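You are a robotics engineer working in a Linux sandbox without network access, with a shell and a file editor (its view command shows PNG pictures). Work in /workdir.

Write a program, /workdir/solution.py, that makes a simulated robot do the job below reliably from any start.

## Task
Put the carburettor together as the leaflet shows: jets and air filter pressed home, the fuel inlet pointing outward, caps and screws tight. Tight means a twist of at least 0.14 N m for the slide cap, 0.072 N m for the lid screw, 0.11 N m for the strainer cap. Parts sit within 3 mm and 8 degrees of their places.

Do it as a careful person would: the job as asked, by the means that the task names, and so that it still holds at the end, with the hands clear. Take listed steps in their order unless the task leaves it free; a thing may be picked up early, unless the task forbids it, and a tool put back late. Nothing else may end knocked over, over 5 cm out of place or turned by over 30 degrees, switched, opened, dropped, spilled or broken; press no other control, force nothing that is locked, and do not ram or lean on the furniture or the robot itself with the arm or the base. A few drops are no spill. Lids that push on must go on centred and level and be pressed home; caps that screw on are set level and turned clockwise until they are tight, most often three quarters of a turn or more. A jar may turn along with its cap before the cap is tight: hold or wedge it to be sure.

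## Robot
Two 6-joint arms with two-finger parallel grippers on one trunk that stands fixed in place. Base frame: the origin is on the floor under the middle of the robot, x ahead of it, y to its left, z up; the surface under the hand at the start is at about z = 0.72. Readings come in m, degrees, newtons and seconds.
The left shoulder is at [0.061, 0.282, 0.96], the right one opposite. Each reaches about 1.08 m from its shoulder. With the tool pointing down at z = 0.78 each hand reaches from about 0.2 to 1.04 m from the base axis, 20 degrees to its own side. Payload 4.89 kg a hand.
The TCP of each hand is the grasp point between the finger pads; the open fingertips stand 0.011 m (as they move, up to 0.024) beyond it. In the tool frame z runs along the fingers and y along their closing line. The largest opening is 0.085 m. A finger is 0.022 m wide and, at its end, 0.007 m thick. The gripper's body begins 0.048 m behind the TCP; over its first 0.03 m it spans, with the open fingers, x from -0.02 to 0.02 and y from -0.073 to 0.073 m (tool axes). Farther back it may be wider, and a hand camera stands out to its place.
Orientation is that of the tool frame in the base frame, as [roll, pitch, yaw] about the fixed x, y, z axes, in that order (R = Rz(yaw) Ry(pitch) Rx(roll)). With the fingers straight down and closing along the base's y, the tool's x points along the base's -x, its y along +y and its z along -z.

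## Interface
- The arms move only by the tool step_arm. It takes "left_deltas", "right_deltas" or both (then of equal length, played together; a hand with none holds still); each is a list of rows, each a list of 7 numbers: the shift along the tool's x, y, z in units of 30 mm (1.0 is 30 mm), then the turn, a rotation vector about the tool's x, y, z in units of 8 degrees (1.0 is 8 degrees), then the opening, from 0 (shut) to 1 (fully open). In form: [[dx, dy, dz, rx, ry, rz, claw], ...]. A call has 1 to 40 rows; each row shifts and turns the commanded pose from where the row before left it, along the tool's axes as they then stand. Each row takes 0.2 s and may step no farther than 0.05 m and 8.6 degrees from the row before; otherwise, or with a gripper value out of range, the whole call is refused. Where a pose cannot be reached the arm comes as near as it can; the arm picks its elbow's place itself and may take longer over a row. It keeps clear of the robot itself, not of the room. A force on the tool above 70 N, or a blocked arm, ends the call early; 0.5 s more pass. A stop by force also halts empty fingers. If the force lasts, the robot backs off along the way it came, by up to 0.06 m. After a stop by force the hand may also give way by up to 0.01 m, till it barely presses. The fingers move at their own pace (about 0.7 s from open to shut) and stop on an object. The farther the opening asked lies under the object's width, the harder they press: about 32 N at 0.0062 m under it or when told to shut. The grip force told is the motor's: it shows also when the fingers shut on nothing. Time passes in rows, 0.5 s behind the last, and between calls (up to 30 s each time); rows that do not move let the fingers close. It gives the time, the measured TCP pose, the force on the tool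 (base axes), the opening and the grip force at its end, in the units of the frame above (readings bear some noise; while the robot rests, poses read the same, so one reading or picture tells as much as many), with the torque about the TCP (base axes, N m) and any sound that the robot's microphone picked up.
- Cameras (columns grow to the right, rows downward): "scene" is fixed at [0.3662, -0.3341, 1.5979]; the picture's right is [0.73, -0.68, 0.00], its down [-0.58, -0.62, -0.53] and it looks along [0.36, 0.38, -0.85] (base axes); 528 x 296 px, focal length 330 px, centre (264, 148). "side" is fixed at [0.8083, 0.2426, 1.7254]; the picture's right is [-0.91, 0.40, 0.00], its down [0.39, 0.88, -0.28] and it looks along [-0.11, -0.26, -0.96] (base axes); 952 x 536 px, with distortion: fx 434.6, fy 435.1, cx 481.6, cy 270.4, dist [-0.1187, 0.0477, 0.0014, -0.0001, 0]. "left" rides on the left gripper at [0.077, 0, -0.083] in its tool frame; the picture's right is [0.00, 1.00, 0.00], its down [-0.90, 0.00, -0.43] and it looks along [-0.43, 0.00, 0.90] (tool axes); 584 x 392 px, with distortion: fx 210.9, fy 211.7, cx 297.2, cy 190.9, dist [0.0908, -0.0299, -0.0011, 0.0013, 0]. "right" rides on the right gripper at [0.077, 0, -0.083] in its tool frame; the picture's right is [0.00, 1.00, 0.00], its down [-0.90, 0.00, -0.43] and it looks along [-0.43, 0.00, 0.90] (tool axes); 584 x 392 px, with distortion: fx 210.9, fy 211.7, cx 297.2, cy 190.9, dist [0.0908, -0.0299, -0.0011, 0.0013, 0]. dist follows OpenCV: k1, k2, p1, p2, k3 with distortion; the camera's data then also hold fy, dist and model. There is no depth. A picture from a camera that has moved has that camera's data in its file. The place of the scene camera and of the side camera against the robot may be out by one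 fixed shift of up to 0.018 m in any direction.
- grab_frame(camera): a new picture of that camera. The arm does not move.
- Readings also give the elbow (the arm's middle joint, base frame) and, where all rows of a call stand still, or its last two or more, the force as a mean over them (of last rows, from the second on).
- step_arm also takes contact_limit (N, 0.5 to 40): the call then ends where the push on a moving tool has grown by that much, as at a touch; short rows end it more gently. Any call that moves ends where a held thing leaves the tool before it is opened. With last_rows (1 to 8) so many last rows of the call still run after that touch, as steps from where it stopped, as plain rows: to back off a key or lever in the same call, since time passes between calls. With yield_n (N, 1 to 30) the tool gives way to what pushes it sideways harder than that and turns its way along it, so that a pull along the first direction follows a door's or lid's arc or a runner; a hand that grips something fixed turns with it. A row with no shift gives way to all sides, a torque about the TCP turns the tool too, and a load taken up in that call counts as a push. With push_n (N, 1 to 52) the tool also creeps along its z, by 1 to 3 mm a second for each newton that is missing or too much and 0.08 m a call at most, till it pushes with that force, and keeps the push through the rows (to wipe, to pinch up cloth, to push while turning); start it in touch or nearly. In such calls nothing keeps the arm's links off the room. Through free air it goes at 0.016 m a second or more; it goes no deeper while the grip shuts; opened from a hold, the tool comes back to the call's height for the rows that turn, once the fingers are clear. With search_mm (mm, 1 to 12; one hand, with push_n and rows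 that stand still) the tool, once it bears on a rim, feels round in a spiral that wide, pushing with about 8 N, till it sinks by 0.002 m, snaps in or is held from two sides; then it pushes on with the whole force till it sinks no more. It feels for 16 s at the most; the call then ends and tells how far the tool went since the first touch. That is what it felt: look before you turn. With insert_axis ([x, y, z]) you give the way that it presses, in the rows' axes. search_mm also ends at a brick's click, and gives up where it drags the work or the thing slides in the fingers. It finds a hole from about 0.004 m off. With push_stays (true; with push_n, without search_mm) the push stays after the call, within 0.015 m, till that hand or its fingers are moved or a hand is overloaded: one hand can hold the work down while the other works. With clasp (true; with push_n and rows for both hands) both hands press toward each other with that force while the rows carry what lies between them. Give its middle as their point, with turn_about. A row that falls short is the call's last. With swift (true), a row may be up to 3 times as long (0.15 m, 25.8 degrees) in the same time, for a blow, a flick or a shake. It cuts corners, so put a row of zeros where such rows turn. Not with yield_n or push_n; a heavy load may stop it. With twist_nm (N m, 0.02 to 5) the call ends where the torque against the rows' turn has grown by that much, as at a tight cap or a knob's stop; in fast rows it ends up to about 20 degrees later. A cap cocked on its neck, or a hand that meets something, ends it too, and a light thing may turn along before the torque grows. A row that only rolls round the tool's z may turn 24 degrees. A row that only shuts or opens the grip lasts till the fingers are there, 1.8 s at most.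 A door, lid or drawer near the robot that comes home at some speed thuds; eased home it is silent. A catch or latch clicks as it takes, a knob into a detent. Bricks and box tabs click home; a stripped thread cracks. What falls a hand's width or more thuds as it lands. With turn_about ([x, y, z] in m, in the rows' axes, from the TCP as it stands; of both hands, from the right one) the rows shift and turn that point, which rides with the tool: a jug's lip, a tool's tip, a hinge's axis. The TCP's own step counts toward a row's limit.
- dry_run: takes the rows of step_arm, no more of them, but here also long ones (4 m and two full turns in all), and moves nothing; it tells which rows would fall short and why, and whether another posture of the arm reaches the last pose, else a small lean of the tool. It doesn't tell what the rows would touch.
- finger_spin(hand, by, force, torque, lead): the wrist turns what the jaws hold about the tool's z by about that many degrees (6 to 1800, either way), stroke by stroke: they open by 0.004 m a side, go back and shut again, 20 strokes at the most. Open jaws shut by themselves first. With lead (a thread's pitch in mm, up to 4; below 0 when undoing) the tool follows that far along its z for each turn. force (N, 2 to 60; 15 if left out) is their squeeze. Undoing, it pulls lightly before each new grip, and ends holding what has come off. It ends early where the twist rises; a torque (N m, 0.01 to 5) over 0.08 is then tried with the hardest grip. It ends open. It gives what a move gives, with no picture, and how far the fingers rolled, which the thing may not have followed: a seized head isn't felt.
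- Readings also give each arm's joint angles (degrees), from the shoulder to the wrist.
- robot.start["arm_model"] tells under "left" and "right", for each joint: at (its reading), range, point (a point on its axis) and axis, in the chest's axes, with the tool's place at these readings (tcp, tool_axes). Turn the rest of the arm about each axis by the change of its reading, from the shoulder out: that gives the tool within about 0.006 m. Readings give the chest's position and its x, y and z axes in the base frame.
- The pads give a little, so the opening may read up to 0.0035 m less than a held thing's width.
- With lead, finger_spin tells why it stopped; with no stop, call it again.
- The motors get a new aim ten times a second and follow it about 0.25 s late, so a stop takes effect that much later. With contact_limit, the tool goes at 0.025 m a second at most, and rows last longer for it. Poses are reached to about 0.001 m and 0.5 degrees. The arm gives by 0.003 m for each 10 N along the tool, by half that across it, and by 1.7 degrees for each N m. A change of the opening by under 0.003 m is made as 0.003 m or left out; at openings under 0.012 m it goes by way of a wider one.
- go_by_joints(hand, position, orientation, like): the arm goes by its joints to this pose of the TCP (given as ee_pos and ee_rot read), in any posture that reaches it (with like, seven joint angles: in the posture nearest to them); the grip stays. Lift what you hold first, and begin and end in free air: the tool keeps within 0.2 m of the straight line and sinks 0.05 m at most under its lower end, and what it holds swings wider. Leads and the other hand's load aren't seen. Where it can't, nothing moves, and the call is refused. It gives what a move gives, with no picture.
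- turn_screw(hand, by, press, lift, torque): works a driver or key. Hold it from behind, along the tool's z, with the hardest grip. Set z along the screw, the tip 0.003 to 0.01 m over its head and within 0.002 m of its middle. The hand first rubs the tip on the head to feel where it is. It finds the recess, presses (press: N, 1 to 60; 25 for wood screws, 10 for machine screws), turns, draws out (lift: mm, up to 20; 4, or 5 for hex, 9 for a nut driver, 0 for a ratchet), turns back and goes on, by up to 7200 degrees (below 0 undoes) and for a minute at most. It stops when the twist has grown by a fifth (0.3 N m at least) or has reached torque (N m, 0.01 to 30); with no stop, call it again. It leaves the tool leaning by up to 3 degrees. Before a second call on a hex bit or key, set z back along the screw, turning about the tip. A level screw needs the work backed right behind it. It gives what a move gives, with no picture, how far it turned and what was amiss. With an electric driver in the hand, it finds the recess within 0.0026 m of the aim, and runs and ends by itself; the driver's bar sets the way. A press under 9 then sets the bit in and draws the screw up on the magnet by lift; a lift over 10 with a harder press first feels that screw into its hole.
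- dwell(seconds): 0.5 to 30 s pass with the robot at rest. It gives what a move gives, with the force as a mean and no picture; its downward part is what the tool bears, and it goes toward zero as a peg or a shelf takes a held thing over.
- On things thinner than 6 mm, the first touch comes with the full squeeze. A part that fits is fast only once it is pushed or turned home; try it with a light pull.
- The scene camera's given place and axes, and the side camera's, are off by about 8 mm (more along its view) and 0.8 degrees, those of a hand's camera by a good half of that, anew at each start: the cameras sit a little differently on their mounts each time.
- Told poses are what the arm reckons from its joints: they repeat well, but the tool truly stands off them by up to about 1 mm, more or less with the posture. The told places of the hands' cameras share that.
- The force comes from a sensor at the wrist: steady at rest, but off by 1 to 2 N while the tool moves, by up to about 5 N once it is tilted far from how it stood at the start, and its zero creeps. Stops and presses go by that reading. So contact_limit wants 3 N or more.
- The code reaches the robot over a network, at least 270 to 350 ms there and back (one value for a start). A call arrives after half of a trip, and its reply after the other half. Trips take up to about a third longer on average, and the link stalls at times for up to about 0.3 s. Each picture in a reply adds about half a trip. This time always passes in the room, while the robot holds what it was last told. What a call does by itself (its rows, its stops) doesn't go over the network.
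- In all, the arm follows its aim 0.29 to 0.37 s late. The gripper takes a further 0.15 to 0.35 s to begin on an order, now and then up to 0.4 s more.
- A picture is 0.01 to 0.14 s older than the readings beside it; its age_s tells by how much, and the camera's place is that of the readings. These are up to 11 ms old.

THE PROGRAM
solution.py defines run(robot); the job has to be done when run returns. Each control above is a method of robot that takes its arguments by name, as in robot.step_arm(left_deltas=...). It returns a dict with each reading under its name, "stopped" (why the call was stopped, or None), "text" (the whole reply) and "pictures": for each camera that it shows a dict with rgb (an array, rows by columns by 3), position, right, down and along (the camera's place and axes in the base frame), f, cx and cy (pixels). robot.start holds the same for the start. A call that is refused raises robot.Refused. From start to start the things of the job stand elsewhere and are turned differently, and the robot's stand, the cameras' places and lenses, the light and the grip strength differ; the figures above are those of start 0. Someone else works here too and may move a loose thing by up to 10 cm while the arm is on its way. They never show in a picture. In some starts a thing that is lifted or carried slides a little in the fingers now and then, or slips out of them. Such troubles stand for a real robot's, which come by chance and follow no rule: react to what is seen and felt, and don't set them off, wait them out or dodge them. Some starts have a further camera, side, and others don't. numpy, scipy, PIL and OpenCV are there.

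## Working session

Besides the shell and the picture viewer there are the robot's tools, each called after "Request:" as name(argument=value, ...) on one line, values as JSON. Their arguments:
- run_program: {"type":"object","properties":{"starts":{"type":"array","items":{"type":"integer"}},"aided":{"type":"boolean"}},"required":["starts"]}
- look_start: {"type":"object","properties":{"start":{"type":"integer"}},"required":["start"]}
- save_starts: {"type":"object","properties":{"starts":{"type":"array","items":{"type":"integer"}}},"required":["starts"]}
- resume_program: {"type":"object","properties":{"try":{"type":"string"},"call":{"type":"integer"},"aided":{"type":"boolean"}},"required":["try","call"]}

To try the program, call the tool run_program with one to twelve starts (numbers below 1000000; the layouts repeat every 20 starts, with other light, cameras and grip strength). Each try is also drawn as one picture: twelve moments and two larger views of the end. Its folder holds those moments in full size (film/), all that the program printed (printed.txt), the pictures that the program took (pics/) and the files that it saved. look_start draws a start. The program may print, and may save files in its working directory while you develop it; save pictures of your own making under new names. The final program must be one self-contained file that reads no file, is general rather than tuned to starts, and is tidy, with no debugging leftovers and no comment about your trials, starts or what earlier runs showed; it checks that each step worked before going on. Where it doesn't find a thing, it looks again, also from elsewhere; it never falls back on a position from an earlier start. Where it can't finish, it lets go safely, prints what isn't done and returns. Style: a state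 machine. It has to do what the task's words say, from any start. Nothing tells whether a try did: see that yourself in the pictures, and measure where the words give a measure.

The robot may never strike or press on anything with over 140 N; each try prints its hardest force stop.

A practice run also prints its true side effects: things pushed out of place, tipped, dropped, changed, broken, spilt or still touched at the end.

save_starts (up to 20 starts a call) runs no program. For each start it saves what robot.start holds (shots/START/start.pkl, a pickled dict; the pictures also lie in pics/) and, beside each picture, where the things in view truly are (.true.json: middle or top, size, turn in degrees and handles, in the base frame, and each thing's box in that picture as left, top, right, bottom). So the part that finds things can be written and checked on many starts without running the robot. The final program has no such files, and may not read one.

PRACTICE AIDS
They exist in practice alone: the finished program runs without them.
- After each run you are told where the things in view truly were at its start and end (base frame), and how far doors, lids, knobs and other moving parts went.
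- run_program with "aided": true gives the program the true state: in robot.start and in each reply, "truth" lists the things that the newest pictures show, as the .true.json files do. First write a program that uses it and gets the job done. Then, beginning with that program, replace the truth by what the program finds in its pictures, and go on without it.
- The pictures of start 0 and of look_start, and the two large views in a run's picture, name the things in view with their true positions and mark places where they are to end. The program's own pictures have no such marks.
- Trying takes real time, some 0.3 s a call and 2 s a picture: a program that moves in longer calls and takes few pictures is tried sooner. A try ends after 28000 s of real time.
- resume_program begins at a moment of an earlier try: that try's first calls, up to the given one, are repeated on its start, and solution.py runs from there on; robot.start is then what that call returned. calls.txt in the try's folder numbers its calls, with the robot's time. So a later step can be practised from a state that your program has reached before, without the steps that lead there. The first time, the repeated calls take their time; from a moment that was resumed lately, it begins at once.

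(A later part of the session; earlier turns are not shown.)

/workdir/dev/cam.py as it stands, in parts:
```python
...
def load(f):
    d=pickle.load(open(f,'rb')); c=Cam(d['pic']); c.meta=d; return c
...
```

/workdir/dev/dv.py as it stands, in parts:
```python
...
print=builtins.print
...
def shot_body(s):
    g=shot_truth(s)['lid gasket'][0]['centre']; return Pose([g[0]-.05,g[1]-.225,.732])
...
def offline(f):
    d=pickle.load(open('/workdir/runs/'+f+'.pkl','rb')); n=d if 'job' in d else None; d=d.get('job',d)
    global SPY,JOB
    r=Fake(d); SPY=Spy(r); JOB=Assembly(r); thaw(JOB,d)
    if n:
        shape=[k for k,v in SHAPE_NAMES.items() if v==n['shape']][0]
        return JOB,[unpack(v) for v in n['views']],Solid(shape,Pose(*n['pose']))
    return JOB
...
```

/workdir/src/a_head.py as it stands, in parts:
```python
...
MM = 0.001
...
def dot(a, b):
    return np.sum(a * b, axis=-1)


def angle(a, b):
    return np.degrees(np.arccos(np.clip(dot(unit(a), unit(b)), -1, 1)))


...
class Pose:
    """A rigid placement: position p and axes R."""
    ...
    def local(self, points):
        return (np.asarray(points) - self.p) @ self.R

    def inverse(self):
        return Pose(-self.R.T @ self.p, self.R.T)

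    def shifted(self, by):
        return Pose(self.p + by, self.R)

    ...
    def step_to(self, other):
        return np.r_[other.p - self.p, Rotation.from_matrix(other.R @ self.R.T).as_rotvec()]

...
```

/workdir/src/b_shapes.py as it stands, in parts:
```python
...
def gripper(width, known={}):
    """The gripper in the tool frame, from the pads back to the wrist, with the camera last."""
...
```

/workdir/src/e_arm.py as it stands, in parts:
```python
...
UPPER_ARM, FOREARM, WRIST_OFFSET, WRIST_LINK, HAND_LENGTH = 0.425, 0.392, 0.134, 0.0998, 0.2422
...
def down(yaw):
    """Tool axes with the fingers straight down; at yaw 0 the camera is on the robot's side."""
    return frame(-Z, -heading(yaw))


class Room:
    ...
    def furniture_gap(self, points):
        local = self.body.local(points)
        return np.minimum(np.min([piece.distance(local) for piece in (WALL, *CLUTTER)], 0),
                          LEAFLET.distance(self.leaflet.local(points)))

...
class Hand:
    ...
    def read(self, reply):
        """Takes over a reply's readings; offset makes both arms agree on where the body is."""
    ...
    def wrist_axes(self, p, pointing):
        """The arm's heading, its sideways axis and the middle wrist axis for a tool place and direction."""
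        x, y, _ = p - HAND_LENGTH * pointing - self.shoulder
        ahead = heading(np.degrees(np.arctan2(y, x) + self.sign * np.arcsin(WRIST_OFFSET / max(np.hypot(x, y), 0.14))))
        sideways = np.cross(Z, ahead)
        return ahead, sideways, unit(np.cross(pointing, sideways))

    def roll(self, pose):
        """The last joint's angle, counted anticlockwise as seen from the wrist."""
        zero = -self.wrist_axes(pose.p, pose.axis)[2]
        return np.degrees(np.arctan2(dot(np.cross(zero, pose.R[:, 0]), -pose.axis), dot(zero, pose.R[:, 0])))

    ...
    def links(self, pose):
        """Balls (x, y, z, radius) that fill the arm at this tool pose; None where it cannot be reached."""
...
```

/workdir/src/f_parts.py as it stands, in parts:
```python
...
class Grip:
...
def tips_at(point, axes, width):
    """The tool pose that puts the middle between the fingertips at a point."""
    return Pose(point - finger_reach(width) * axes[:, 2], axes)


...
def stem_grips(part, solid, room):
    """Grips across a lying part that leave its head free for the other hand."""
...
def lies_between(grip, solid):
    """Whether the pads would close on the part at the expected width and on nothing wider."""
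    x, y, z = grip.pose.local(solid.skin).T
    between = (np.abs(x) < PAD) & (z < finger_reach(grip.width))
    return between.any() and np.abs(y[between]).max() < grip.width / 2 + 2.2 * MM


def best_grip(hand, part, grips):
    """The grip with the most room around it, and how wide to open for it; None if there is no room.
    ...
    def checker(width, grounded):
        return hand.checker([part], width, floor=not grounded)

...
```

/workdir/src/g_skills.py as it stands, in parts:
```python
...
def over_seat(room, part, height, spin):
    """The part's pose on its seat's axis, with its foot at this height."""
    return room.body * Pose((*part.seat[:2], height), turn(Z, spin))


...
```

```bash
cd /workdir; cat > tmp/g2.py <<'E'
exec(open('/workdir/dev/dv.py').read())
job=offline('040_start41/c0646'); part=job.part; room=job.room; hand=part.holder
print(hand.side,room.body.p,(room.body.inverse()*room.leaflet).p,Pose().step_to(room.body.inverse()*room.leaflet),hand.shoulder)
for h in job.hands:
  h.other.pose=h.other.aim=Pose((0.38,0.32*h.other.sign,1.04),down(0))
  sp=h.checker([part],13.7*MM,carrying=False)
  for spin in range(0,360,30):
    pose=over_seat(room,part,part.release+4*MM,spin)*hand.load.pose.inverse()
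    b=h.links(pose)
    print(h.side,spin,round(sp(pose)/MM,2),round(sp(pose.shifted(.03*Z))/MM,2),round(h.roll(pose)),b is None or round(np.min(room.furniture_gap(b[:,:3])-b[:,3])/MM), round(room.furniture_gap(pose(gripper(.0137).skin)).min()/MM))
for s in range(20):
    d=pickle.load(open(f'/workdir/shots/{s}/start.pkl','rb')); print(s,shot_body(s).p.round(3),d['chest position'],np.round(d['arm_model']['right']['point'][0],3))
E
python3 tmp/g2.py
```

```text
right [0.6912 0.1491 0.7327] [ 0.1708 -0.0186 -0.012 ] [ 0.1708 -0.0186 -0.012   0.0288  0.5231 -0.1074] [ 0.06 -0.42  0.96]
right 0 -2.3 -1000.0 40 155 148
right 30 -2.3 -1000.0 70 155 148
right 60 0.05 -1000.0 100 155 150
right 90 5.2 -1000.0 130 155 141
right 120 5.2 -1000.0 160 155 142
right 150 -1000.0 -1000.0 -170 True 153
right 180 -2.3 -1000.0 -140 155 148
right 210 -2.3 -1000.0 -110 155 148
right 240 0.05 -1000.0 -80 155 160
right 270 5.2 -1000.0 -50 155 167
right 300 5.2 -1000.0 -20 155 165
right 330 0.11 -1000.0 10 155 153
left 0 -2.3 12.7 82 217 148
left 30 -2.3 12.7 112 217 148
left 60 0.05 11.92 142 217 150
left 90 -1000.0 -1000.0 172 True 141
left 120 5.2 14.53 -158 217 142
left 150 0.11 11.92 -128 217 153
left 180 -2.3 12.7 -98 217 148
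left 210 -2.3 12.7 -68 217 148
left 240 0.05 11.92 -38 217 160
left 270 5.2 14.54 -8 217 167
left 300 5.2 14.53 22 217 165
left 330 0.11 11.92 52 217 153
0 [0.74  0.05  0.732] [-0.0001, -0.0001, 0.96] [ 0.06 -0.42  0.  ]
1 [0.69  0.15  0.732] [-0.0, -0.0, 0.9601] [ 0.06 -0.42  0.  ]
2 [0.74  0.05  0.732] [-0.0, -0.0001, 0.9599] [ 0.06 -0.42  0.  ]
3 [0.69  0.15  0.732] [0.0002, -0.0, 0.9601] [ 0.06 -0.42  0.  ]
4 [0.69  0.05  0.732] [0.0001, 0.0, 0.9601] [ 0.06 -0.42  0.  ]
5 [0.64  0.15  0.732] [-0.0001, -0.0001, 0.9601] [ 0.06 -0.42  0.  ]
6 [0.64  0.05  0.732] [-0.0, -0.0001, 0.9597] [ 0.06 -0.42  0.  ]
7 [0.64  0.1   0.732] [-0.0, -0.0, 0.9599] [ 0.06 -0.42  0.  ]
8 [0.69  0.1   0.732] [0.0, -0.0001, 0.9598] [ 0.06 -0.42  0.  ]
9 [0.69  0.05  0.732] [-0.0001, 0.0, 0.96] [ 0.06 -0.42  0.  ]
10 [0.64  0.15  0.732] [-0.0, -0.0, 0.96] [ 0.06 -0.42  0.  ]
11 [0.69  0.05  0.732] [-0.0, -0.0, 0.9599] [ 0.06 -0.42  0.  ]
12 [0.74  0.05  0.732] [-0.0001, -0.0001, 0.96] [ 0.06 -0.42  0.  ]
13 [0.69  0.05  0.732] [0.0002, 0.0001, 0.96] [ 0.06 -0.42  0.  ]
14 [0.74  0.1   0.732] [-0.0001, -0.0001, 0.96] [ 0.06 -0.42  0.  ]
15 [0.64  0.05  0.732] [-0.0, -0.0001, 0.9601] [ 0.06 -0.42  0.  ]
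16 [0.74  0.05  0.732] [0.0001, -0.0, 0.9601] [ 0.06 -0.42  0.  ]
17 [0.74  0.05  0.732] [-0.0001, 0.0001, 0.9601] [ 0.06 -0.42  0.  ]
18 [0.69  0.1   0.732] [0.0001, 0.0001, 0.9602] [ 0.06 -0.42  0.  ]
19 [0.74  0.05  0.732] [-0.0001, 0.0001, 0.9601] [ 0.06 -0.42  0.  ]
```

```bash
cd /workdir; python3 - <<'E'
import cv2,numpy as np
ims=[cv2.imread(f'runs/040_start41/{n}_passing.png') for n in ('n0635','n0677','n0701','n0787')]
cv2.imwrite('tmp/a.png',np.vstack([np.hstack(ims[:2]),np.hstack(ims[2:])]))
E
```

```text
(no output)
```

View /workdir/tmp/a.png

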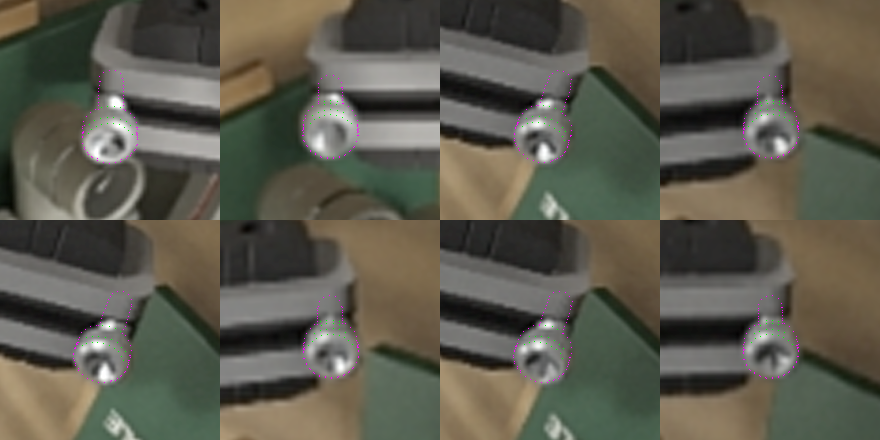

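```bash
cd /workdir; cat > tmp/g3.py <<'E'
exec(open('/workdir/dev/dv.py').read())
job=offline('040_start41/c0646'); room=job.room; h=job.hands[0]
def cosine(h,pose):
    ahead, sideways, middle = h.wrist_axes(pose.p, pose.axis)
    bend = pose.p - HAND_LENGTH * pose.axis - WRIST_LINK * middle
    out, up = dot(bend - h.shoulder, ahead), bend[2] - h.shoulder[2]
    return (out ** 2 + up ** 2 - UPPER_ARM ** 2 - FOREARM ** 2) / (2 * UPPER_ARM * FOREARM)
for b in [(.69,.15),(.74,.1),(.64,.15),(.74,.05),(.69,.1)]:
    print(b,[[round(cosine(h,tips_at(np.array([b[0]+x,b[1]+y,.732+z]),down(0),0)),3) for z in (.085,.12,.15,.19)] for x,y in ((0,0),(0,.054),(.03,.054))])
# endless rough
job=offline('040_start34/c0801'); part=job.part; room=job.room; s=part.solid
print(room.body.local(s.middle)/MM,angle(s.pose.axis,Z),[ (p.name,(room.body.local(p.solid.middle)/MM).round()) for p in room.parts if p.solid and not p.done])
for hand in job.hands:
    g=list(stem_grips(part,s,room)); print(hand.side,len(g),sum(lies_between(x,s) for x in g),best_grip(hand,part,g))
print(part.setbacks)
job=offline('040_start37/c0%s'%sorted(f for f in os.listdir('/workdir/runs/040_start37') if f.startswith('c09'))[0][2:5])
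E
python3 tmp/g3.py; sed -n 316,345p runs/040_start37/log.txt | cut -c1-170;  sed -n 184,240p runs/040_start30/log.txt | cut -c1-220
```

```text
(0.69, 0.15) [[np.float64(0.682), np.float64(0.712), np.float64(0.743), np.float64(0.793)], [np.float64(0.853), np.float64(0.883), np.float64(0.914), np.float64(0.964)], [np.float64(0.956), np.float64(0.986), np.float64(1.017), np.float64(1.067)]]
(0.74, 0.1) [[np.float64(0.711), np.float64(0.741), np.float64(0.772), np.float64(0.822)], [np.float64(0.868), np.float64(0.898), np.float64(0.929), np.float64(0.979)], [np.float64(0.979), np.float64(1.009), np.float64(1.04), np.float64(1.09)]]
(0.64, 0.15) [[np.float64(0.523), np.float64(0.552), np.float64(0.583), np.float64(0.634)], [np.float64(0.693), np.float64(0.722), np.float64(0.753), np.float64(0.804)], [np.float64(0.787), np.float64(0.817), np.float64(0.848), np.float64(0.898)]]
(0.74, 0.05) [[np.float64(0.581), np.float64(0.61), np.float64(0.641), np.float64(0.691)], [np.float64(0.722), np.float64(0.752), np.float64(0.783), np.float64(0.833)], [np.float64(0.833), np.float64(0.863), np.float64(0.894), np.float64(0.944)]]
(0.69, 0.1) [[np.float64(0.538), np.float64(0.568), np.float64(0.599), np.float64(0.649)], [np.float64(0.694), np.float64(0.724), np.float64(0.755), np.float64(0.805)], [np.float64(0.797), np.float64(0.826), np.float64(0.858), np.float64(0.908)]]
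[-97.8172 129.543    3.2102] 80.00532078366507 [('far lid screw', array([-98., 130.,   3.])), ('screwdriver', array([-110., -235.,   12.])), ('strainer', array([ 16., 305.,   9.])), ('strainer cap', array([-71., 181.,   8.])), ('air filter', array([ -29., -348.,   20.]))]
right 2 2 None
left 2 2 Grip(purpose='passing', pose=<__main__.Pose object at 0x7fd148e88770>, width=np.float64(0.004), cost=np.float64(1.4458313079493463), opening=np.float64(0.016), grounded=np.True_)
3
860 carry strainer cap  t=2680 real=1761
860 set_aside strainer cap  t=2680 real=1761
864 locate strainer cap  t=2689 real=1767
   871: locate 3 1.58 0.75  | err [ 1.2 -0.9 -0.4] tilt 180/180
871 pick strainer cap  t=2708 real=1776
   871: grip left passing 38.00 0.00 0.06 False 
   878: pre-grasp 0.87 0.36  | err [ 1.4 -0.7 -0.4] tilt 179/180
   879: approach False 0.21 
882 carry strainer cap  t=2736 real=1786
882 hand_over strainer cap  t=2736 real=1786
hand_over: the hands cannot meet
882 recover strainer cap  t=2736 real=1789
884 carry strainer cap  t=2741 real=1791
884 hand_over strainer cap  t=2741 real=1791
hand_over: the hands cannot meet
884 recover strainer cap  t=2741 real=1796
886 carry strainer cap  t=2746 real=1798
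886 set_aside strainer cap  t=2746 real=1798
890 locate strainer cap  t=2755 real=1802
   897: locate 3 1.52 1.56  | err [ 1.  -0.1 -0.6] tilt 180/180
897 pick strainer cap  t=2774 real=1812
   897: grip left passing 38.00 0.00 0.08 False 
   900: pre-grasp 0.95 0.40  | err [ 0.8 -0.5 -0.8] tilt 180/180
   901: approach False 0.58 
904 carry strainer cap  t=2790 real=1819
904 hand_over strainer cap  t=2790 real=1819
hand_over: the hands cannot meet
904 recover strainer cap  t=2790 real=1823
906 carry strainer cap  t=2796 real=1825
906 hand_over strainer cap  t=2796 real=1825
   506: touch 0.00 0.00 [ 1.   0.4 -0.7] 
   TRUE chamber lid [ 0.7 57.8 90.4] -98.0 0 [ 75. 107.]
508 inspect lid  t=1448 real=974
   515: seated 3 0.50  | err [ 0.2  0.3 -0.3] tilt 1/0
   515: off [ 0.9 -0.3 -0.7]mm [-1.  -0.8 -0.7]deg 
515 choose lid  t=1468 real=987
515 locate near lid screw  t=1468 real=987
   522: locate 3 1.01 0.65  | err [0.8 0.7 1. ] tilt 80/80
522 pick near lid screw  t=1490 real=997
   522: grip left passing 16.00 0.96 0.00 True 
   528: pre-grasp 0.74 0.42  | err [0.6 0.4 0.8] tilt 80/80
   529: approach True -0.67 
533 carry near lid screw  t=1514 real=1006
533 hand_over near lid screw  t=1514 real=1006
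   540: passing 2 0.69 [-1.3  2.6  0.4]mm [0. 0. 0.]deg  | err [-0.6  1.9  0.4] tilt 41/41
   544: taker False [ 0.52  0.17 -0.19] 
549 align near lid screw  t=1565 real=1040
   555: held 2 0.67 [ 0.   0.1 -0.9]mm [-0.  -0.1 -0. ]deg  | err [ 1.3 -0.7 -1.3] tilt 0/1
556 insert near lid screw  t=1609 real=1101
   561: lowered True [-30.56  53.33  79.28] [-0.1  0.8  0.4] 
      [562 step_arm] the right tool went since the first touch: [-0.0005, 0.0027, 0.0]
   562: searched [-31.15  56.28  79.38] [-1.3  0.4  5.2] 
insert: the near lid screw does not go in
563 recover near lid screw  t=1637 real=1140
565 carry near lid screw  t=1640 real=1142
565 align near lid screw  t=1640 real=1142
   573: held 2 0.72 [-0.2 -0.1  0.3]mm [-0.  -0.1 -0. ]deg  | err [ 1.3 -0.1 -1. ] tilt 0/0
574 insert near lid screw  t=1684 real=1192
   579: lowered True [-29.62  53.75  79.75] [0.3 0.2 0. ] 
      [580 step_arm] the right tool went since the first touch: [-0.0034, -0.0004, -0.0061] | stopped in row 6 (right hand): it sank and bears again, or is held from two sides; the commanded pose is now the measured one
   580: searched [-32.93  53.18  73.45] [-0.4  0.5  0.4] 
580 release near lid screw  t=1701 real=1214
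582 press_home near lid screw  t=1705 real=1217
   585: touch 4.00 4.00 [0.5 0.3 0.8] 
   589: touch 3.80 3.80 [-0.1  0.4  0.5] 
   TRUE lid screw [-74.3 201.8   2.4] 74.0 80 [-4. 11.]
   TRUE lid screw [-34.3  52.8  83.4] -55.0 0 [75. 93.]
591 retake near lid screw  t=1722 real=1232
the near lid screw does not sit right
   598: seated 3 0.54  | err [ 3.8  2.  -0.3] tilt 2/0
598 pick near lid screw  t=1743 real=1246
   599: grip left ready 20.70 0 1.74 False 
   604: pre-grasp 0.53 1.47  | err [ 2.9  3.  -0.9] tilt 2/0
   605: approach False -0.20 
608 carry near lid screw  t=1769 real=1257
608 align near lid screw  t=1769 real=1257
   617: held 2 0.55 [0.1 0.1 1. ]mm [ 0.  0. -0.]deg  | err [ 4.5 -1.3 -0.3] tilt 0/6
618 insert near lid screw  t=1802 real=1284
   623: lowered True [-30.26  54.39  74.44] [ 0.7  0.2 -0.6] 
      [624 step_arm] the left tool went since the first touch: [-0.0041, -0.0037, -0.0063] | stopped in row 6 (left hand): it sank and bears again, or is held from two sides; the commanded pose is now the measured one
   624: searched [-34.36  50.58  68.04] [ 0.7  0.  -0.4] 
624 release near lid screw  t=1820 real=1306
626 press_home near lid screw  t=1824 real=1313
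   629: touch -6.30 -6.30 [-0.3  0.3  1.3] 
   TRUE lid screw [-74.3 201.8   2.4] 74.0 80 [-4. 11.]
   TRUE lid screw [-47.3  53.8  14.4] -76.0 80 [ 8. 23.]
press_home: the near lid screw is not on its seat
```

```bash
cd /workdir; sed -n 166,186p runs/040_start30/log.txt | cut -c1-220; for s in 32 34 37 39 41 42 43; do grep -h -m1 -A3 "TRUE chamber lid" runs/040_start$s/log.txt | cut -c1-120 | grep -v inspect; done; ls runs/040_start30/n0[45]*png
```

```text
   472: seated 3 0.85  | err [ 0.3 -0.2 -0.7] tilt 0/0
   472: off [-0.1 -0.4 -0.3]mm [ 0.1 -0.3 -1.5]deg 
472 choose gasket  t=1335 real=889
472 locate lid  t=1335 real=889
   479: locate 3 1.18 1.17  | err [-0.1  0.4  1.1] tilt 0/0
479 pick lid  t=1356 real=908
   479: grip left ready 30.00 0.00 0.04 False 
   482: pre-grasp 0.77 0.70  | err [ 0.  -0.2  1.5] tilt 0/0
   483: approach False -0.12 
486 carry lid  t=1378 real=918
486 align lid  t=1378 real=918
   492: held 2 0.63 [-1.2  1.1 -1.7]mm [-0.2 -0.1 -0.4]deg  | err [-0.1  0.5  0.2] tilt 0/0
494 insert lid  t=1418 real=953
   498: lowered True [-0.16 54.45 75.12] [ 0.9 -0.3 -0.7] 
      [499 step_arm] the left tool went since the first touch: [0.0008, 0.0001, 0.0] | stopped in row 6 (left hand): it sank and bears again, or is held from two sides; the commanded pose is now the measured one
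   499: searched [ 0.67 54.48 75.02] [ 0.1  0.1 -0.2] 
499 release lid  t=1431 real=966
501 press_home lid  t=1436 real=968
   506: touch 0.00 0.00 [ 1.   0.4 -0.7] 
   TRUE chamber lid [ 0.7 57.8 90.4] -98.0 0 [ 75. 107.]
508 inspect lid  t=1448 real=974
   TRUE chamber lid [ 0.7 58.1 91.2] -89.0 0 [ 75. 107.]
   497: seated 3 0.62  | err [-1.2 -0.2  0.3] tilt 1/0
   497: off [-0.4 -0.4  0.7]mm [-0.6 -0.3  0.4]deg 
   TRUE chamber lid [-0.6 58.2 90.8] -90.0 0 [ 75. 107.]
   513: seated 3 0.60  | err [ 0.3 -0.3  0.8] tilt 1/0
   513: off [-0.2 -0.3  0.9]mm [-0.6 -0.1 -0.1]deg 
   TRUE chamber lid [-0.9 58.7 91. ] -89.0 0 [ 75. 107.]
   542: seated 3 0.60  | err [ 0.4 -0.5  0.3] tilt 1/0
   542: off [-0.3 -0.2  0.6]mm [-1.  -0.3  1.1]deg 
   TRUE chamber lid [-0.2 58.5 91.2] -90.0 0 [ 75. 107.]
   607: seated 3 0.59  | err [-0.6 -0.1 -0.1] tilt 1/0
   607: off [-0.6  0.2  0.3]mm [-0.5 -0.2  0.6]deg 
   TRUE chamber lid [-0.2 58.9 90.3] -90.0 0 [ 75. 107.]
   515: seated 3 0.62  | err [ 0.4 -1.4  1.1] tilt 0/0
   515: off [ 0.4 -0.6  0.6]mm [-0.1 -0.1 -0.1]deg 
   TRUE chamber lid [ 1.  58.1 90.8] -90.0 0 [ 75. 107.]
   560: seated 3 0.71  | err [-0.7  0.2  0.5] tilt 0/0
   560: off [0.5 0.1 0.5]mm [-0.3 -0.1 -0.5]deg 
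   TRUE chamber lid [-0.7 58.6 90.7] -90.0 0 [ 75. 107.]
   500: seated 3 0.75  | err [ 0.5 -0.7  0.5] tilt 0/0
   500: off [-0.1 -0.1  0.4]mm [ 0.1 -0.4 -0.6]deg 
runs/040_start30/n0401_pre-grasp.png
runs/040_start30/n0414_held.png
runs/040_start30/n0435_locate.png
runs/040_start30/n0441_pre-grasp.png
runs/040_start30/n0453_held.png
runs/040_start30/n0472_seated.png
runs/040_start30/n0479_locate.png
runs/040_start30/n0482_pre-grasp.png
runs/040_start30/n0492_held.png
runs/040_start30/n0515_seated.png
runs/040_start30/n0522_locate.png
runs/040_start30/n0528_pre-grasp.png
runs/040_start30/n0540_passing.png
runs/040_start30/n0555_held.png
runs/040_start30/n0573_held.png
runs/040_start30/n0598_seated.png
```

```bash
cd /workdir; cat src/c_vision.py | sed -n 95,282p
```

```text
        return np.where((square < limit)[..., None], np.stack([u, v], -1) * self.focal + self.centre, -9999.0)

    def rays(self, pixels):
        matrix = np.array([[self.focal[0], 0, self.centre[0]], [0, self.focal[1], self.centre[1]], [0, 0, 1]])
        flat = cv2.undistortPoints(np.reshape(pixels, (-1, 1, 2)).astype(float), matrix, self.lens)[:, 0]
        return unit(np.c_[flat, np.ones(len(flat))]) @ self.pose.R.T

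    def on_level(self, pixels, z):
        rays = self.rays(pixels)
        return self.pose.p + rays * ((z - self.pose.p[2]) / np.minimum(rays[:, 2], -0.05))[:, None]

    def sees(self, points):
        return sample(self.clear, self.project(points)) > 0.5

    def across(self, points, normals):
        """Where edge points lie in the picture, and the direction across the edge there."""
        pixels = self.project(points)
        along = unit(self.project(points + 1e-4 * np.cross(normals, unit(points - self.pose.p))) - pixels)
        across = np.stack([-along[..., 1], along[..., 0]], -1)
        return pixels, across * np.sign(dot(across, self.project(points + 1e-4 * normals) - pixels))[..., None]


def sample(image, pixels, smooth=cv2.INTER_LINEAR):
    """The image's values at any array of pixel positions; zero outside."""
    flat = np.reshape(pixels, (-1, 2)).astype(np.float32)
    padded = np.pad(flat, ((0, -len(flat) % 512 or 512), (0, 0))).reshape(-1, 512, 2)
    values = cv2.remap(image, padded, None, smooth).reshape(-1, *image.shape[2:])
    return values[:len(flat)].reshape(pixels.shape[:-1] + image.shape[2:])


def contrast(a, b):
    """How far two samples differ for their brightness; colour counts for more, as shadows spare it."""
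    change = (a - b) * CHANNEL_WEIGHTS
    return length(change) / ((a[..., 0] + b[..., 0]) / 2 + 0.15)


@dataclass
class Edges:
    """Edges found in one view for points of a model."""
    view: View
    points: np.ndarray
    found: np.ndarray
    across: np.ndarray
    weight: np.ndarray

    def misses(self, pose, camera=None):
        return dot(self.view.project(pose(self.points), camera) - self.found, self.across) * self.weight


def visible_outline(view, solid, others=()):
    outline = solid.shape.outline(solid.pose.local(view.pose.p))
    points = solid.pose(outline.points)
    height, width = view.clear.shape
    pixels = view.project(points)
    keep = np.all((pixels > 4) & (pixels < [width - 5, height - 5]), 1)
    for other in (view.fingers, *others):
        keep[keep] = ~other.hides(view.pose.p, points[keep])
    return outline[keep]


def find_edges(view, outline, pose, reach):
    """Looks across each edge of the outline, reach pixels to either side, for the picture's own edge."""
    pixels, across = view.across(pose(outline.points), outline.normals @ pose.R.T)
    steps = np.arange(-reach - 0.75, reach + 0.76, 0.25)
    line = sample(view.soft, pixels[:, None] + steps[:, None] * across[:, None], cv2.INTER_CUBIC)
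    change = length((line[:, 4:] - line[:, :-4]) * CHANNEL_WEIGHTS)
    strength = change / (line[:, :, 0].mean(1, keepdims=True) + 0.15)
    middle, offsets = strength[:, 1:-1], steps[3:-3]
    peaks = (middle >= strength[:, :-2]) & (middle > strength[:, 2:])
    merit = peaks * np.sqrt(middle) * np.exp(-0.5 * (offsets / reach) ** 2)
    rows, best = np.arange(len(merit)), merit.argmax(1)
    low, top, high = (strength[rows, best + k] for k in range(3))
    offset = offsets[best] + 0.125 * (high - low) / np.maximum(2 * top - low - high, 1e-6)
    keep = (merit[rows, best] > 0) & (top > 0.03)
    weight = np.sqrt(top / (top + 0.1))
    return Edges(view, outline.points[keep], (pixels + offset[:, None] * across)[keep], across[keep], weight[keep])


def robust_step(misses, spread, drift, scale):
    """Minimises misses(step), heeding outliers little, while drift + step stays within its spread."""
    step = np.zeros(len(spread))
    base = misses(step)
    slopes = np.stack([(misses(1e-5 * e) - base) / 1e-5 for e in np.eye(len(spread))], 1)
    for _ in range(6):
        weight = 1 / (1 + ((base + slopes @ step) / scale) ** 2)
        normal = (slopes.T * weight) @ slopes + np.diag(1 / spread ** 2)
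        step = -np.linalg.solve(normal, (slopes.T * weight) @ base + drift / spread ** 2)
    return step


def spread(shift_mm, turn_degrees):
    return np.r_[np.ones(3) * shift_mm * MM, np.ones(3) * np.radians(turn_degrees)]


def refine(solid, views, freedom, others=(), reaches=(3, 2, 1.5, 1.2), axes=np.eye(3)):
    """Fits the solid's pose to the edges in the views; also gives the share of its edges that were found.

    The freedom tells how far it may shift along, and turn about, each of the axes.
    """
    centre = Pose(solid.shape.middle)
    guess = now = solid.pose * centre
    back, basis = centre.inverse(), np.kron(np.eye(2), axes)
    outlines = []
    for count, reach in enumerate(reaches):
        if count % 2 == 0:
            outlines = [visible_outline(view, Solid(solid.shape, now * back), others) for view in views]
        edges = [find_edges(view, outline, now * back, reach) for view, outline in zip(views, outlines)]
        step = robust_step(lambda s: np.concatenate([e.misses(now.nudged(basis @ s) * back) for e in edges]),
                           freedom, guess.step_to(now) @ basis, 0.3 * reach)
        now = now.nudged(basis @ step)
    hits = sum(np.sum(np.abs(e.misses(now * back)) < 0.7 * e.weight) for e in edges)
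    return Solid(solid.shape, now * back), hits / max(sum(len(o.points) for o in outlines), 30)


def register(view, body, screens):
    """Corrects the camera's place by where the picture shows the carburettor body."""
    apparent, share = refine(Solid(BODY, body), [view], spread(1, 0.1), screens, (2.5, 1.5))
    if share > 0.3:
        view.pose = body * apparent.pose.inverse() * view.pose
    return view


def best_match(view, outline, pose, reach):
    """Where an outline's points lie in the picture once it is shifted and scaled onto the edges."""
    def merit(depth, shifts):
        pixels, across = view.across(pose(outline.points) + depth * sight, outline.normals @ pose.R.T)
        at = pixels + shifts[:, None]
        strength = contrast(sample(view.soft, at + across), sample(view.soft, at - across))
        score = np.mean(strength / (strength + 0.25), 1)
        return score.max(), shifts[score.argmax()], at[score.argmax()]

    def grid(half, step):
        return np.array(list(itertools.product(np.arange(-half, half + 0.1, step), repeat=2)))

    sight = unit(pose(outline.points).mean(0) - view.pose.p)
    shift = max((merit(depth, grid(reach, 1.5)) for depth in (-8 * MM, 0, 8 * MM)), key=lambda m: m[0])[1]
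    return max((merit(depth, shift + grid(4, 1)) for depth in np.arange(-16, 17, 2) * MM), key=lambda m: m[0])[2]


def calibrate(views, body, mount, height_known=False):
    """Solves for the camera's seat on the hand and the body's place from views of the body."""
    freedom = np.r_[spread(3, 0.2), spread((20, 20, 1e-4 if height_known else 20), (0.005, 0.005, 5))]
    for count, reach in enumerate((2, 1.5, 1.2, 1.2) if height_known else (None, 4, 3, 3, 2, 2, 1.5, 1.5, 1.2, 1.2)):
        if count in (0, 1, 5):
            outlines = [visible_outline(view, Solid(BODY, body)) for view in views]
        if reach is None:
            edges = []
            for view, outline in zip(views, outlines):
                few = outline[::len(outline.points) // 150 + 1]
                points, moved = few.points, best_match(view, few, body, 24)
                edges += [Edges(view, points, moved, np.tile(e, (len(points), 1)), 1.0) for e in np.eye(2)]
        else:
            edges = [find_edges(view, outline, body, reach) for view, outline in zip(views, outlines)]
        drift = np.r_[Pose().step_to(mount), 0, 0, 0, Pose().step_to(body)[3:5], 0]
        step = robust_step(lambda s: np.concatenate([e.misses(body.nudged(s[6:]), e.view.told * mount.nudged(s[:6]))
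                                                     for e in edges]), freedom, drift, 0.3 * (reach or 10))
        mount, body = mount.nudged(step[:6]), body.nudged(step[6:])
        for view in views:
            view.pose = view.told * mount
    misses = np.concatenate([np.abs(e.misses(body)) / e.weight for e in edges])
    return mount, body, np.sum(misses < 0.7) / sum(len(o.points) for o in outlines)


def find_plate(view, level):
    """How clearly the view shows the body's green plate, and the body's rough place."""
    cell = 4 * MM
    xs, ys = np.arange(0.3, 1.0, cell), np.arange(-0.5, 0.5, cell)
    pixels = view.project(np.stack(np.broadcast_arrays(xs[:, None], ys, level + 8 * MM), -1))
    red, green, blue = cv2.split(sample(view.rgb.astype(np.float32), pixels) + 8)
    greenness = np.clip(np.log(green / red) + 0.5 * np.log(green / blue), -0.1, 0.3) * sample(view.clear, pixels)
    cells = np.arange(-32, 33) * cell
    cells = np.stack(np.broadcast_arrays(cells[:, None], cells, 4 * MM), -1)
    found = []
    for yaw in range(-40, 41, 2):
        gap = BODY.pieces[0].distance(cells @ turn(Z, yaw))
        inside, around = gap < 0, (gap > 0) & (gap < 0.03)
        scores = cv2.filter2D(greenness, -1, np.float32(inside / inside.sum() - around / around.sum()))
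        i, j = np.unravel_index(scores.argmax(), scores.shape)
        found.append((scores[i, j], Pose((xs[i], ys[j], level), turn(Z, yaw))))
    return max(found, key=lambda option: option[0])


def wood_colour(views, body):
    """The board's colour as this camera renders it."""
    spots = body(np.array(list(itertools.product(np.arange(-140, 111, 10), np.arange(-250, 251, 10), [0]))) * MM)
    spots = spots[BODY.distance(body.local(spots)) > 0.03]
    return np.median(np.vstack([sample(view.rgb.astype(np.float32), view.project(spots[view.sees(spots)]))
                                for view in views]), 0)
```

```bash
cd /workdir; python3 - <<'E'
import cv2,numpy as np
ims=[cv2.imread(f'runs/040_start30/{n}.png') for n in ('n0479_locate','n0515_seated','n0492_held')]
ims[2]=np.pad(ims[2],((0,0),(0,220),(0,0)))
cv2.imwrite('tmp/a.png',cv2.resize(np.vstack(ims),None,fx=1.4,fy=1.4))
E
cat src/d_find.py
```

```text
# ---------------------------------------------------------------------------------- finding parts

# The tint of each colour against the wood: red less green, blue less green, and their spreads.
TINTS = np.float32([(0, 0, 9, 9), (0.15, -0.52, 0.2, 0.21), (-0.14, 0.26, 0.1, 0.15), (-0.1, 0.05, 0.08, 0.14),
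                    (0.65, 0, 0.3, 0.25), (-0.48, -0.25, 0.2, 0.2), (0.02, -0.03, 0.07, 0.09), (-0.1, 0.1, 0.2, 0.25)])
GOOD_MATCH, SURE_MATCH = 0.7, 0.85


def likeness(samples, colour):
    """How well samples of a view match a colour, from 0 to 1."""
    tint = TINTS[colour]
    off = (samples[..., 1:] / (samples[..., :1] + 0.05) - tint[..., :2]) / tint[..., 2:]
    return np.exp(-0.5 * dot(off, off))


class Ground:
    """The height of whatever loose parts may rest on, on a grid around the body."""

    CORNER, CELL, SIZE = np.array([-0.4, -0.56]), MM, (700, 1120)

    def __init__(self):
        self.heights = np.full(self.SIZE, -BOARD_THICKNESS, np.float32)
        for piece in (BOARD, BODY.pieces[0], *(shape.pieces[0] for shape in FITTINGS)):
            (i0, j0), (i1, j1) = self.index(piece.cage.min(0)), self.index(piece.cage.max(0))
            cells = np.stack(np.mgrid[i0:i1 + 1, j0:j1 + 1, :1], -1)[:, :, 0] * self.CELL
            inside = piece.distance(cells + np.r_[self.CORNER, (piece.z0 + piece.z1) / 2]) < 0
            self.heights[i0:i1 + 1, j0:j1 + 1][inside] = piece.z1
        self.sure_heights = cv2.erode(self.heights, np.ones((5, 5)))

    def index(self, points):
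        cells = np.clip(np.int32(np.round((points[..., :2] - self.CORNER) / self.CELL)), 0, np.subtract(self.SIZE, 1))
        return cells[..., 0], cells[..., 1]

    def under(self, points):
        return self.heights[self.index(points)]

    def rest(self, shape, middles, axes):
        """The middles, in the body's frame, lowered or raised until the shape just touches; it may graze a step."""
        skin = middles[:, None] + (shape.feelers - shape.middle) @ np.swapaxes(axes, 1, 2)
        return middles + np.max(self.sure_heights[self.index(skin)] - skin[..., 2], 1)[:, None] * Z


def edge_fit(view, points, normals, colours, blur):
    """For outlines in many poses: how well each point lies on an edge of its colour, and whether it is in sight."""
    inward = normals * (-(1.4 + blur / 2) * length(view.pose.p - points[:, :1]) / view.focal[0])[..., None]
    pixels, inner = view.project(points), view.project(points + inward)
    x, y = np.moveaxis(unit(inner - pixels), -1, 0)
    grain = sample(view.grain(blur), pixels)
    edge = np.maximum(grain[..., 0] * (x * x - y * y) + grain[..., 1] * 2 * x * y, 0)
    return edge * likeness(sample(view.soft, inner), colours) - 0.1, sample(view.clear, inner)


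def ribbing(view, middles, along):
    """For springs in many poses: above zero where the view shows their coils, below where it ought to but does not."""
    side = unit(np.cross(along, view.pose.p - middles))
    grid = np.array(list(itertools.product((-3 * MM, 0, 3 * MM), [4.5 * MM], np.arange(-20, 21) * COIL_PITCH / 4)))
    pixels = view.project(middles[:, None] + grid @ np.stack([side, np.cross(side, along), along], 1))
    lines = sample(np.float32(view.rgb[..., 1]), pixels, cv2.INTER_CUBIC).reshape(len(middles), 3, -1).clip(0) + 10
    bend = np.abs(lines[..., :-4] - 2 * lines[..., 2:-2] + lines[..., 4:]) / lines[..., 2:-2]
    resolved = np.clip(length(pixels[:, 4] - pixels[:, 0]) - 1.8, 0, 1) * sample(view.clear, pixels).mean(1)
    return (np.mean(bend / (bend + 0.15), (1, 2)) - 0.35) * resolved


def resemblance(shape, middles, axes, views, blur=0):
    """For many poses at once, how much more of the shape's edges and colours the views show than chance would."""
    total, weights = np.zeros(len(middles)), 0.3
    for view in views:
        distance = length(view.pose.p - middles)
        toward = (view.pose.p - middles) / distance[:, None]
        local = np.einsum("nij,ni->nj", axes, toward)
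        polar = np.minimum(angle(local, Z) // 10, 17)
        bearing = 0 if shape.is_round else np.round(np.degrees(np.arctan2(local[:, 1], local[:, 0])) / 20) % 18
        keys, which = np.unique(np.int32(polar * 18 + bearing), return_inverse=True)
        stock = [shape.stock_outline(divmod(int(key), 18)) for key in keys]
        points, normals, colours, extent = (np.stack(column)[which] for column in zip(*stock))
        placed = np.swapaxes(frame(axes[..., 2], toward + 1e-6 * X) if shape.is_round else axes, 1, 2)
        fit, seen = edge_fit(view, middles[:, None] + points @ placed, normals @ placed, colours, blur)
        nearness = 0.2 / distance.mean()
        coils = ribbing(view, middles, axes[..., 2]) if shape is SPRING else 0.0
        total, weights = total + nearness * (extent * np.mean(fit * seen, 1) + coils), weights + nearness * seen.mean()
    return total / weights


def best_views(views, point, count=4):
    """The nearest views that show the point."""
    around = point + np.vstack([0 * Z, heading(np.arange(0, 360, 60)) * 8 * MM])
    showing = [view for view in views if np.sum(view.sees(around)) > 3]
    return sorted(showing, key=lambda view: length(view.pose.p - point))[:count]


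def likely_spots(kind, views, room, count, around=None):
    """Places, in the body's frame, where the views agree that something of the part's colour stands."""
    xs, ys = np.arange(-0.36, 0.26, 3 * MM), np.arange(-0.48, 0.54, 3 * MM)
    if around:
        (x, y, _), radius = room.body.local(around[0]), around[1]
        xs, ys = (c + np.arange(-radius, radius, 3 * MM) for c in (x, y))
    cells = np.stack(np.broadcast_arrays(xs[:, None], ys, 0.0), -1)
    cells[..., 2] = GROUND.under(cells) + kind.spot_height
    points = room.body(cells)
    total, seen = np.zeros(cells.shape[:2]), np.zeros(cells.shape[:2])
    for view in views:
        unusual = view.large_and_unusual if kind.shape is FILTER else view.unusual
        marks = unusual * likeness(view.soft, kind.colour) * view.clear
        marks = cv2.GaussianBlur(marks, (0, 0), kind.shape.reach * 250)
        marks -= 0.7 * cv2.blur(marks, (int(kind.shape.reach * 4000),) * 2)
        pixels = view.project(points)
        weight = sample(view.clear, pixels) * (0.2 / length(points - view.pose.p)) ** 4
        total, seen = total + weight * np.sqrt(np.maximum(sample(marks, pixels), 0)), seen + weight
    response = np.float32(total / (seen + 0.3))
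    response[(room.leaflet.local(points)[..., 0] > 5 * MM) & (LEAFLET.distance(room.leaflet.local(points)) < 0.01)] = 0
    window = np.ones((2 * int(kind.shape.reach / (4 * MM)) + 1,) * 2, np.uint8)
    peaks = (response == cv2.dilate(response, window)) & (response > 0.1)
    return cells[peaks][np.argsort(-response[peaks])[:count]]


def attitudes(kind, on_edge):
    """Axes in which a part may come to rest; on an edge it may lean any way."""
    tilts = set(kind.tilts) | ({18, 36, 54, 72, 108, 126, 144} if on_edge else set())
    if not kind.shape.is_round:
        tilts = [tilt for tilt in tilts if tilt < 40]
    spins = [0] if kind.shape.is_round else range(0, 360, 15)
    return np.array([turn(heading(bearing), tilt) @ turn(Z, spin) for tilt in tilts for spin in spins
                     for bearing in np.arange(0, 360, 20 / max(np.sin(np.radians(tilt)), 0.05)
                                              * (1 if kind.shape.is_round else 1.5))])


def match_at(kind, spot, views, room):
    """The best resting pose for the part near a spot, with its score."""
    shape, body = kind.shape, room.body
    views = best_views(views, body(spot))
    if len(views) < 2:
        return 0.0, None

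    def scores(middles, axes, slack, using=views):
        middles = GROUND.rest(shape, middles, axes)
        blur = round(slack * view_scale * 2) / 2
        skin = body(middles[:, None] + (shape.feelers[:40] - shape.middle) @ np.swapaxes(axes, 1, 2))
        in_leaflet = np.maximum(-LEAFLET.distance(room.leaflet.local(skin)).min(1) - 3 * MM, 0)
        askew = np.abs(angle(axes[..., 2], Z)[:, None] - kind.tilts).min(1) > 10
        return middles, resemblance(shape, body(middles), body.R @ axes, using, blur) - in_leaflet / 0.03 - 0.025 * askew

    view_scale = views[0].focal[0] / length(views[0].pose.p - body(spot))
    surroundings = spot + heading(np.arange(0, 360, 20))[:, None] * np.linspace(0, shape.reach, 5)[:, None]
    on_edge = np.ptp(GROUND.under(surroundings)) > 0
    step = max(2 * MM, shape.reach / 6)
    shifts = np.array(list(itertools.product(range(-3, 4), range(-3, 4), [0]))) * step
    shifts, axes = shifts[length(shifts) < 3.2 * step], attitudes(kind, on_edge)
    middles, axes = np.tile(spot + shifts, (len(axes), 1)), np.repeat(axes, len(shifts), 0)
    score = np.concatenate([scores(middles[k:k + 2000], axes[k:k + 2000], step / 2, views[:2])[1]
                            for k in range(0, len(axes), 2000)])
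    best = np.argsort(-score)[:24]
    middles, axes = middles[best], axes[best]
    for shrink, survivors in ((1.0, 16), (0.7, 12), (0.5, 8), (0.35, 6), (0.25, 4), (0.18, 3), (0.12, 2), (0.08, 1)):
        brood = 240 // len(axes)
        jitter = RANDOM.normal(size=(len(axes) * brood, 6)) * shrink * (np.arange(len(axes) * brood) % brood > 0)[:, None]
        twist = Rotation.from_rotvec(jitter[:, 3:] * np.radians([8, 8, 8] if on_edge else [0, 0, 8]))
        axes = twist.as_matrix() @ np.repeat(axes, brood, 0)
        middles, score = scores(np.repeat(middles, brood, 0) + 0.6 * step * jitter[:, :3], axes,
                                max(shrink - 0.25, 0) * step / 2)
        best = score.reshape(-1, brood).argmax(1) + np.arange(0, len(score), brood)
        best = best[np.argsort(-score[best])[:survivors]]
        middles, axes, score = middles[best], axes[best], score[best]
    return score[0], Solid(shape, body * Pose(middles[0] - axes[0] @ shape.middle, axes[0]))


def fitness(solid, views, screens):
    """How clearly the views show the solid's edges and colours: near zero by chance, 0.1 to 0.5 where it is."""
    outlines = [(view, visible_outline(view, solid, screens)) for view in views]
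    fits = [edge_fit(view, solid.pose(outline.points)[None], outline.normals[None] @ solid.pose.R.T, outline.inner, 0)[0]
            for view, outline in outlines if len(outline.points)]
    return sum(fit.sum() for fit in fits) / max(sum(fit.size for fit in fits), 40)


def enclosure(solid, views, screens):
    """How clearly the solid's rim shows on opposite sides at once, as it does not on a mere line."""
    scores = []
    for view in views:
        outline = visible_outline(view, solid, screens)
        rim = outline[outline.outer == NOTHING]
        if len(rim.points) >= 10:
            points, normals = solid.pose(rim.points), rim.normals @ solid.pose.R.T
            fit = edge_fit(view, points[None], normals[None], rim.inner, 0.5)[0][0] + 0.1
            facing = np.maximum(heading(np.arange(0, 360, 30))[:, :2] @ view.across(points, normals)[1].T - 0.8, 0)
            sides = (facing @ fit / (facing.sum(1) + 1e-9)).reshape(2, -1).min(0)
            shown = (facing.sum(1) > 0.2).reshape(2, -1).all(0)
            scores += [sides[shown].mean()] if shown.any() else []
    return sum(scores) / max(len(scores), 2)


def slipped(solid, tool, views, outlines, slide, swivel):
    """The best of many guesses at how a part has moved between the pads, given how far it may slide and swivel."""
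    pivot = tool((finger_reach(0) - 5 * MM) * Z)
    usual = np.array([slide, 0.8 * MM, slide, np.radians(swivel) * min(1, 0.03 / solid.shape.reach)])
    steps = np.zeros((1, 4))
    for shrink, blur, survivors in ((1, 2, 30), (0.4, 1.5, 20), (0.25, 1, 10), (0.15, 0.5, 5), (0.08, 0, 1)):
        steps = np.repeat(steps, 1200 // len(steps), 0)
        steps = steps + RANDOM.normal(size=steps.shape) * usual * shrink
        turns = Rotation.from_rotvec(steps[:, 3:] * tool.R[:, 1]).as_matrix().swapaxes(1, 2)
        shifts = pivot + steps[:, :3] @ tool.R.T
        merit = -0.02 * (steps[:, 1] / MM) ** 2
        for view, outline in zip(views, outlines):
            if len(outline.points) > 5:
                points = (solid.pose(outline.points) - pivot) @ turns + shifts[:, None]
                merit += edge_fit(view, points, outline.normals @ solid.pose.R.T @ turns, outline.inner, blur)[0].mean(1)
        best = np.argsort(-merit)[:survivors]
        steps, moved = steps[best], Pose(shifts[best[0]], turns[best[0]].T) * Pose(-pivot) * solid.pose
    return Solid(solid.shape, moved)


def track(solid, tool, views, screens):
    """Finds a held part again, trusting that it sits as before unless the views clearly say otherwise."""
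    def merit(fit):
        seen, share = fit
        slide, swivel = length(seen.middle - solid.middle), angle(seen.pose.axis, solid.pose.axis)
        return (weight * (fitness(seen, views, screens) + 0.3 * share) - np.clip(0.015 * (slide / MM - 1.5), 0, 0.06)
                - np.clip(0.025 * (swivel - 0.7), 0, 0.09) - 0.04 * max((seen.middle - solid.middle)[2] / MM - 3, 0))

    outlines = [visible_outline(view, solid, screens) for view in views]
    weight = np.sqrt(max(sum(len(outline.points) for outline in outlines), 100) / 100)
    outlines = [outline[::len(outline.points) // 80 + 1] for outline in outlines]
    guesses = [solid] + [slipped(solid, tool, views, outlines, slide * MM, swivel)
                         for slide, swivel in ((1.5, 0), (5, 0), (1.5, 7), (3, 16), (7, 20))]
    freedom = np.r_[MM, MM, MM, np.radians([0.3, 0.4, 1])]
    return max((refine(guess, views, freedom, screens, (2, 1.5, 1.2, 1.2), tool.R) for guess in guesses), key=merit)


def openness(solid, views):
    """Above zero where the views show the rim of the solid's bore, below zero where they ought to but do not."""
    piece, evidence = solid.shape.pieces[0], 0.0
    ring, normals, _ = piece.loops(MM)[1]
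    outward = solid.pose.axis * (1 if piece.mouths[0] == piece.z1 else -1)
    points = solid.pose(ring + piece.mouths[0] * Z)
    for view in views:
        if angle(outward, view.pose.p - points[0]) < 70 and view.sees(points).all():
            pixels, across = view.across(points, normals @ solid.pose.R.T)
            steps = [sample(view.soft, pixels + k * across) for k in (-1.5, -0.5, 0.5, 1.5)]
            evidence += np.median(np.max([contrast(a, b) for a, b in zip(steps, steps[2:])], 0)) - 0.2
    return evidence


def find_leaflet(views, guess):
    """Slides and turns the leaflet on the bench until its foot and sides lie on the steps in brightness."""
    def merit(pose, rim, inward):
        points, total = pose(np.stack([rim + step * MM * inward for step in (2, -2, -10)])), 0.0
        for view in views:
            pixels = view.project(points)
            light, seen = sample(view.soft, pixels)[..., 0] + 0.05, sample(view.clear, pixels).min(0)
            total += np.sum(seen * np.clip(np.log(light[0] / light[1:].max(0)), -0.1, 0.4))
        return total

    half = LEAFLET.size[1]
    foot = np.linspace(-0.7 * half * Y, 0.7 * half * Y, 40)
    sides = np.vstack([np.linspace(0.01 * Z, 0.2 * Z, 20) + side * half * Y for side in (-1, 1)])
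    for shift, degrees, count in ((3 * MM, 1.5, 14), (0.7 * MM, 0.3, 4)):
        guess = max((guess.nudged(np.r_[i * shift, 0, 0, 0, 0, np.radians(j * degrees)])
                     for i, j in itertools.product(range(-count, count + 1), repeat=2)),
                    key=lambda pose: merit(pose, foot, Z))
    return max((guess.shifted(guess.R[:, 1] * shift) for shift in np.arange(-0.08, 0.08, 2 * MM)),
               key=lambda pose: merit(pose, sides, -np.sign(sides) * Y))


def sharpen(solid, views, room, screens):
    """Refines a resting part's pose; on flat ground only its place and heading are in doubt."""
    levels = GROUND.under(room.body.local(solid.skin))
    under = GROUND.under(room.body.local(solid.middle) + 3 * MM * heading(np.arange(0, 360, 90)))
    upright, flat = Z * np.sign(solid.pose.axis[2]), np.ptp(levels) == 0
    if under.min() == levels.max() and angle(solid.pose.axis, upright) < 7:
        axes = swing(solid.pose.axis, upright) @ solid.pose.R
        pose = Pose(solid.middle - axes @ solid.shape.middle, axes)
        solid, flat = Solid(solid.shape, pose.shifted((under.min() - room.height(pose(solid.shape.skin)).min()) * Z)), True
    freedom = np.r_[1.5 * MM, 1.5 * MM, 0.5 * MM, np.radians([0.2, 0.2, 4])] if flat else spread(1.5, 4)
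    return refine(solid, views, freedom, screens, (3, 3, 2, 2, 1.5, 1.2))


def find(kind, views, room, screens, around=None, count=30):
    """The best match for a kind of part in the views, with its score."""
    def verified(score, solid):
        near = best_views(views, solid.middle)
        if kind.shape in (SLIDE, STRAINER_CAP):
            solid = max(solid, solid.flipped(), key=lambda way: openness(way, near))
        if kind.two_ended and solid.pose.axis[2] < 0:
            solid = solid.flipped()
        solid, share = sharpen(solid, near, room, screens) if near else (solid, 0.0)
        return score + share / 2 + enclosure(solid, near, screens), solid

    def merit(match):
        return match[1] and match[0] * 0.9 ** kind.doubts(match[1].middle) or 0.0

    spots, best = likely_spots(kind, views, room, count, around), (0.0, None)
    screens = [*screens, Solid(BOARD_SHAPE, room.body)]
    for first in range(0, len(spots), 6):
        found = [match_at(kind, spot, views, room) for spot in spots[first:first + 6]]
        found = sorted((match for match in found if match[1] and match[0] > 0.08), key=merit, reverse=True)[:2]
        best = max([best] + [verified(*match) for match in found], key=merit)
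        if merit(best) > SURE_MATCH:
            break
    return best


GROUND = Ground()
```

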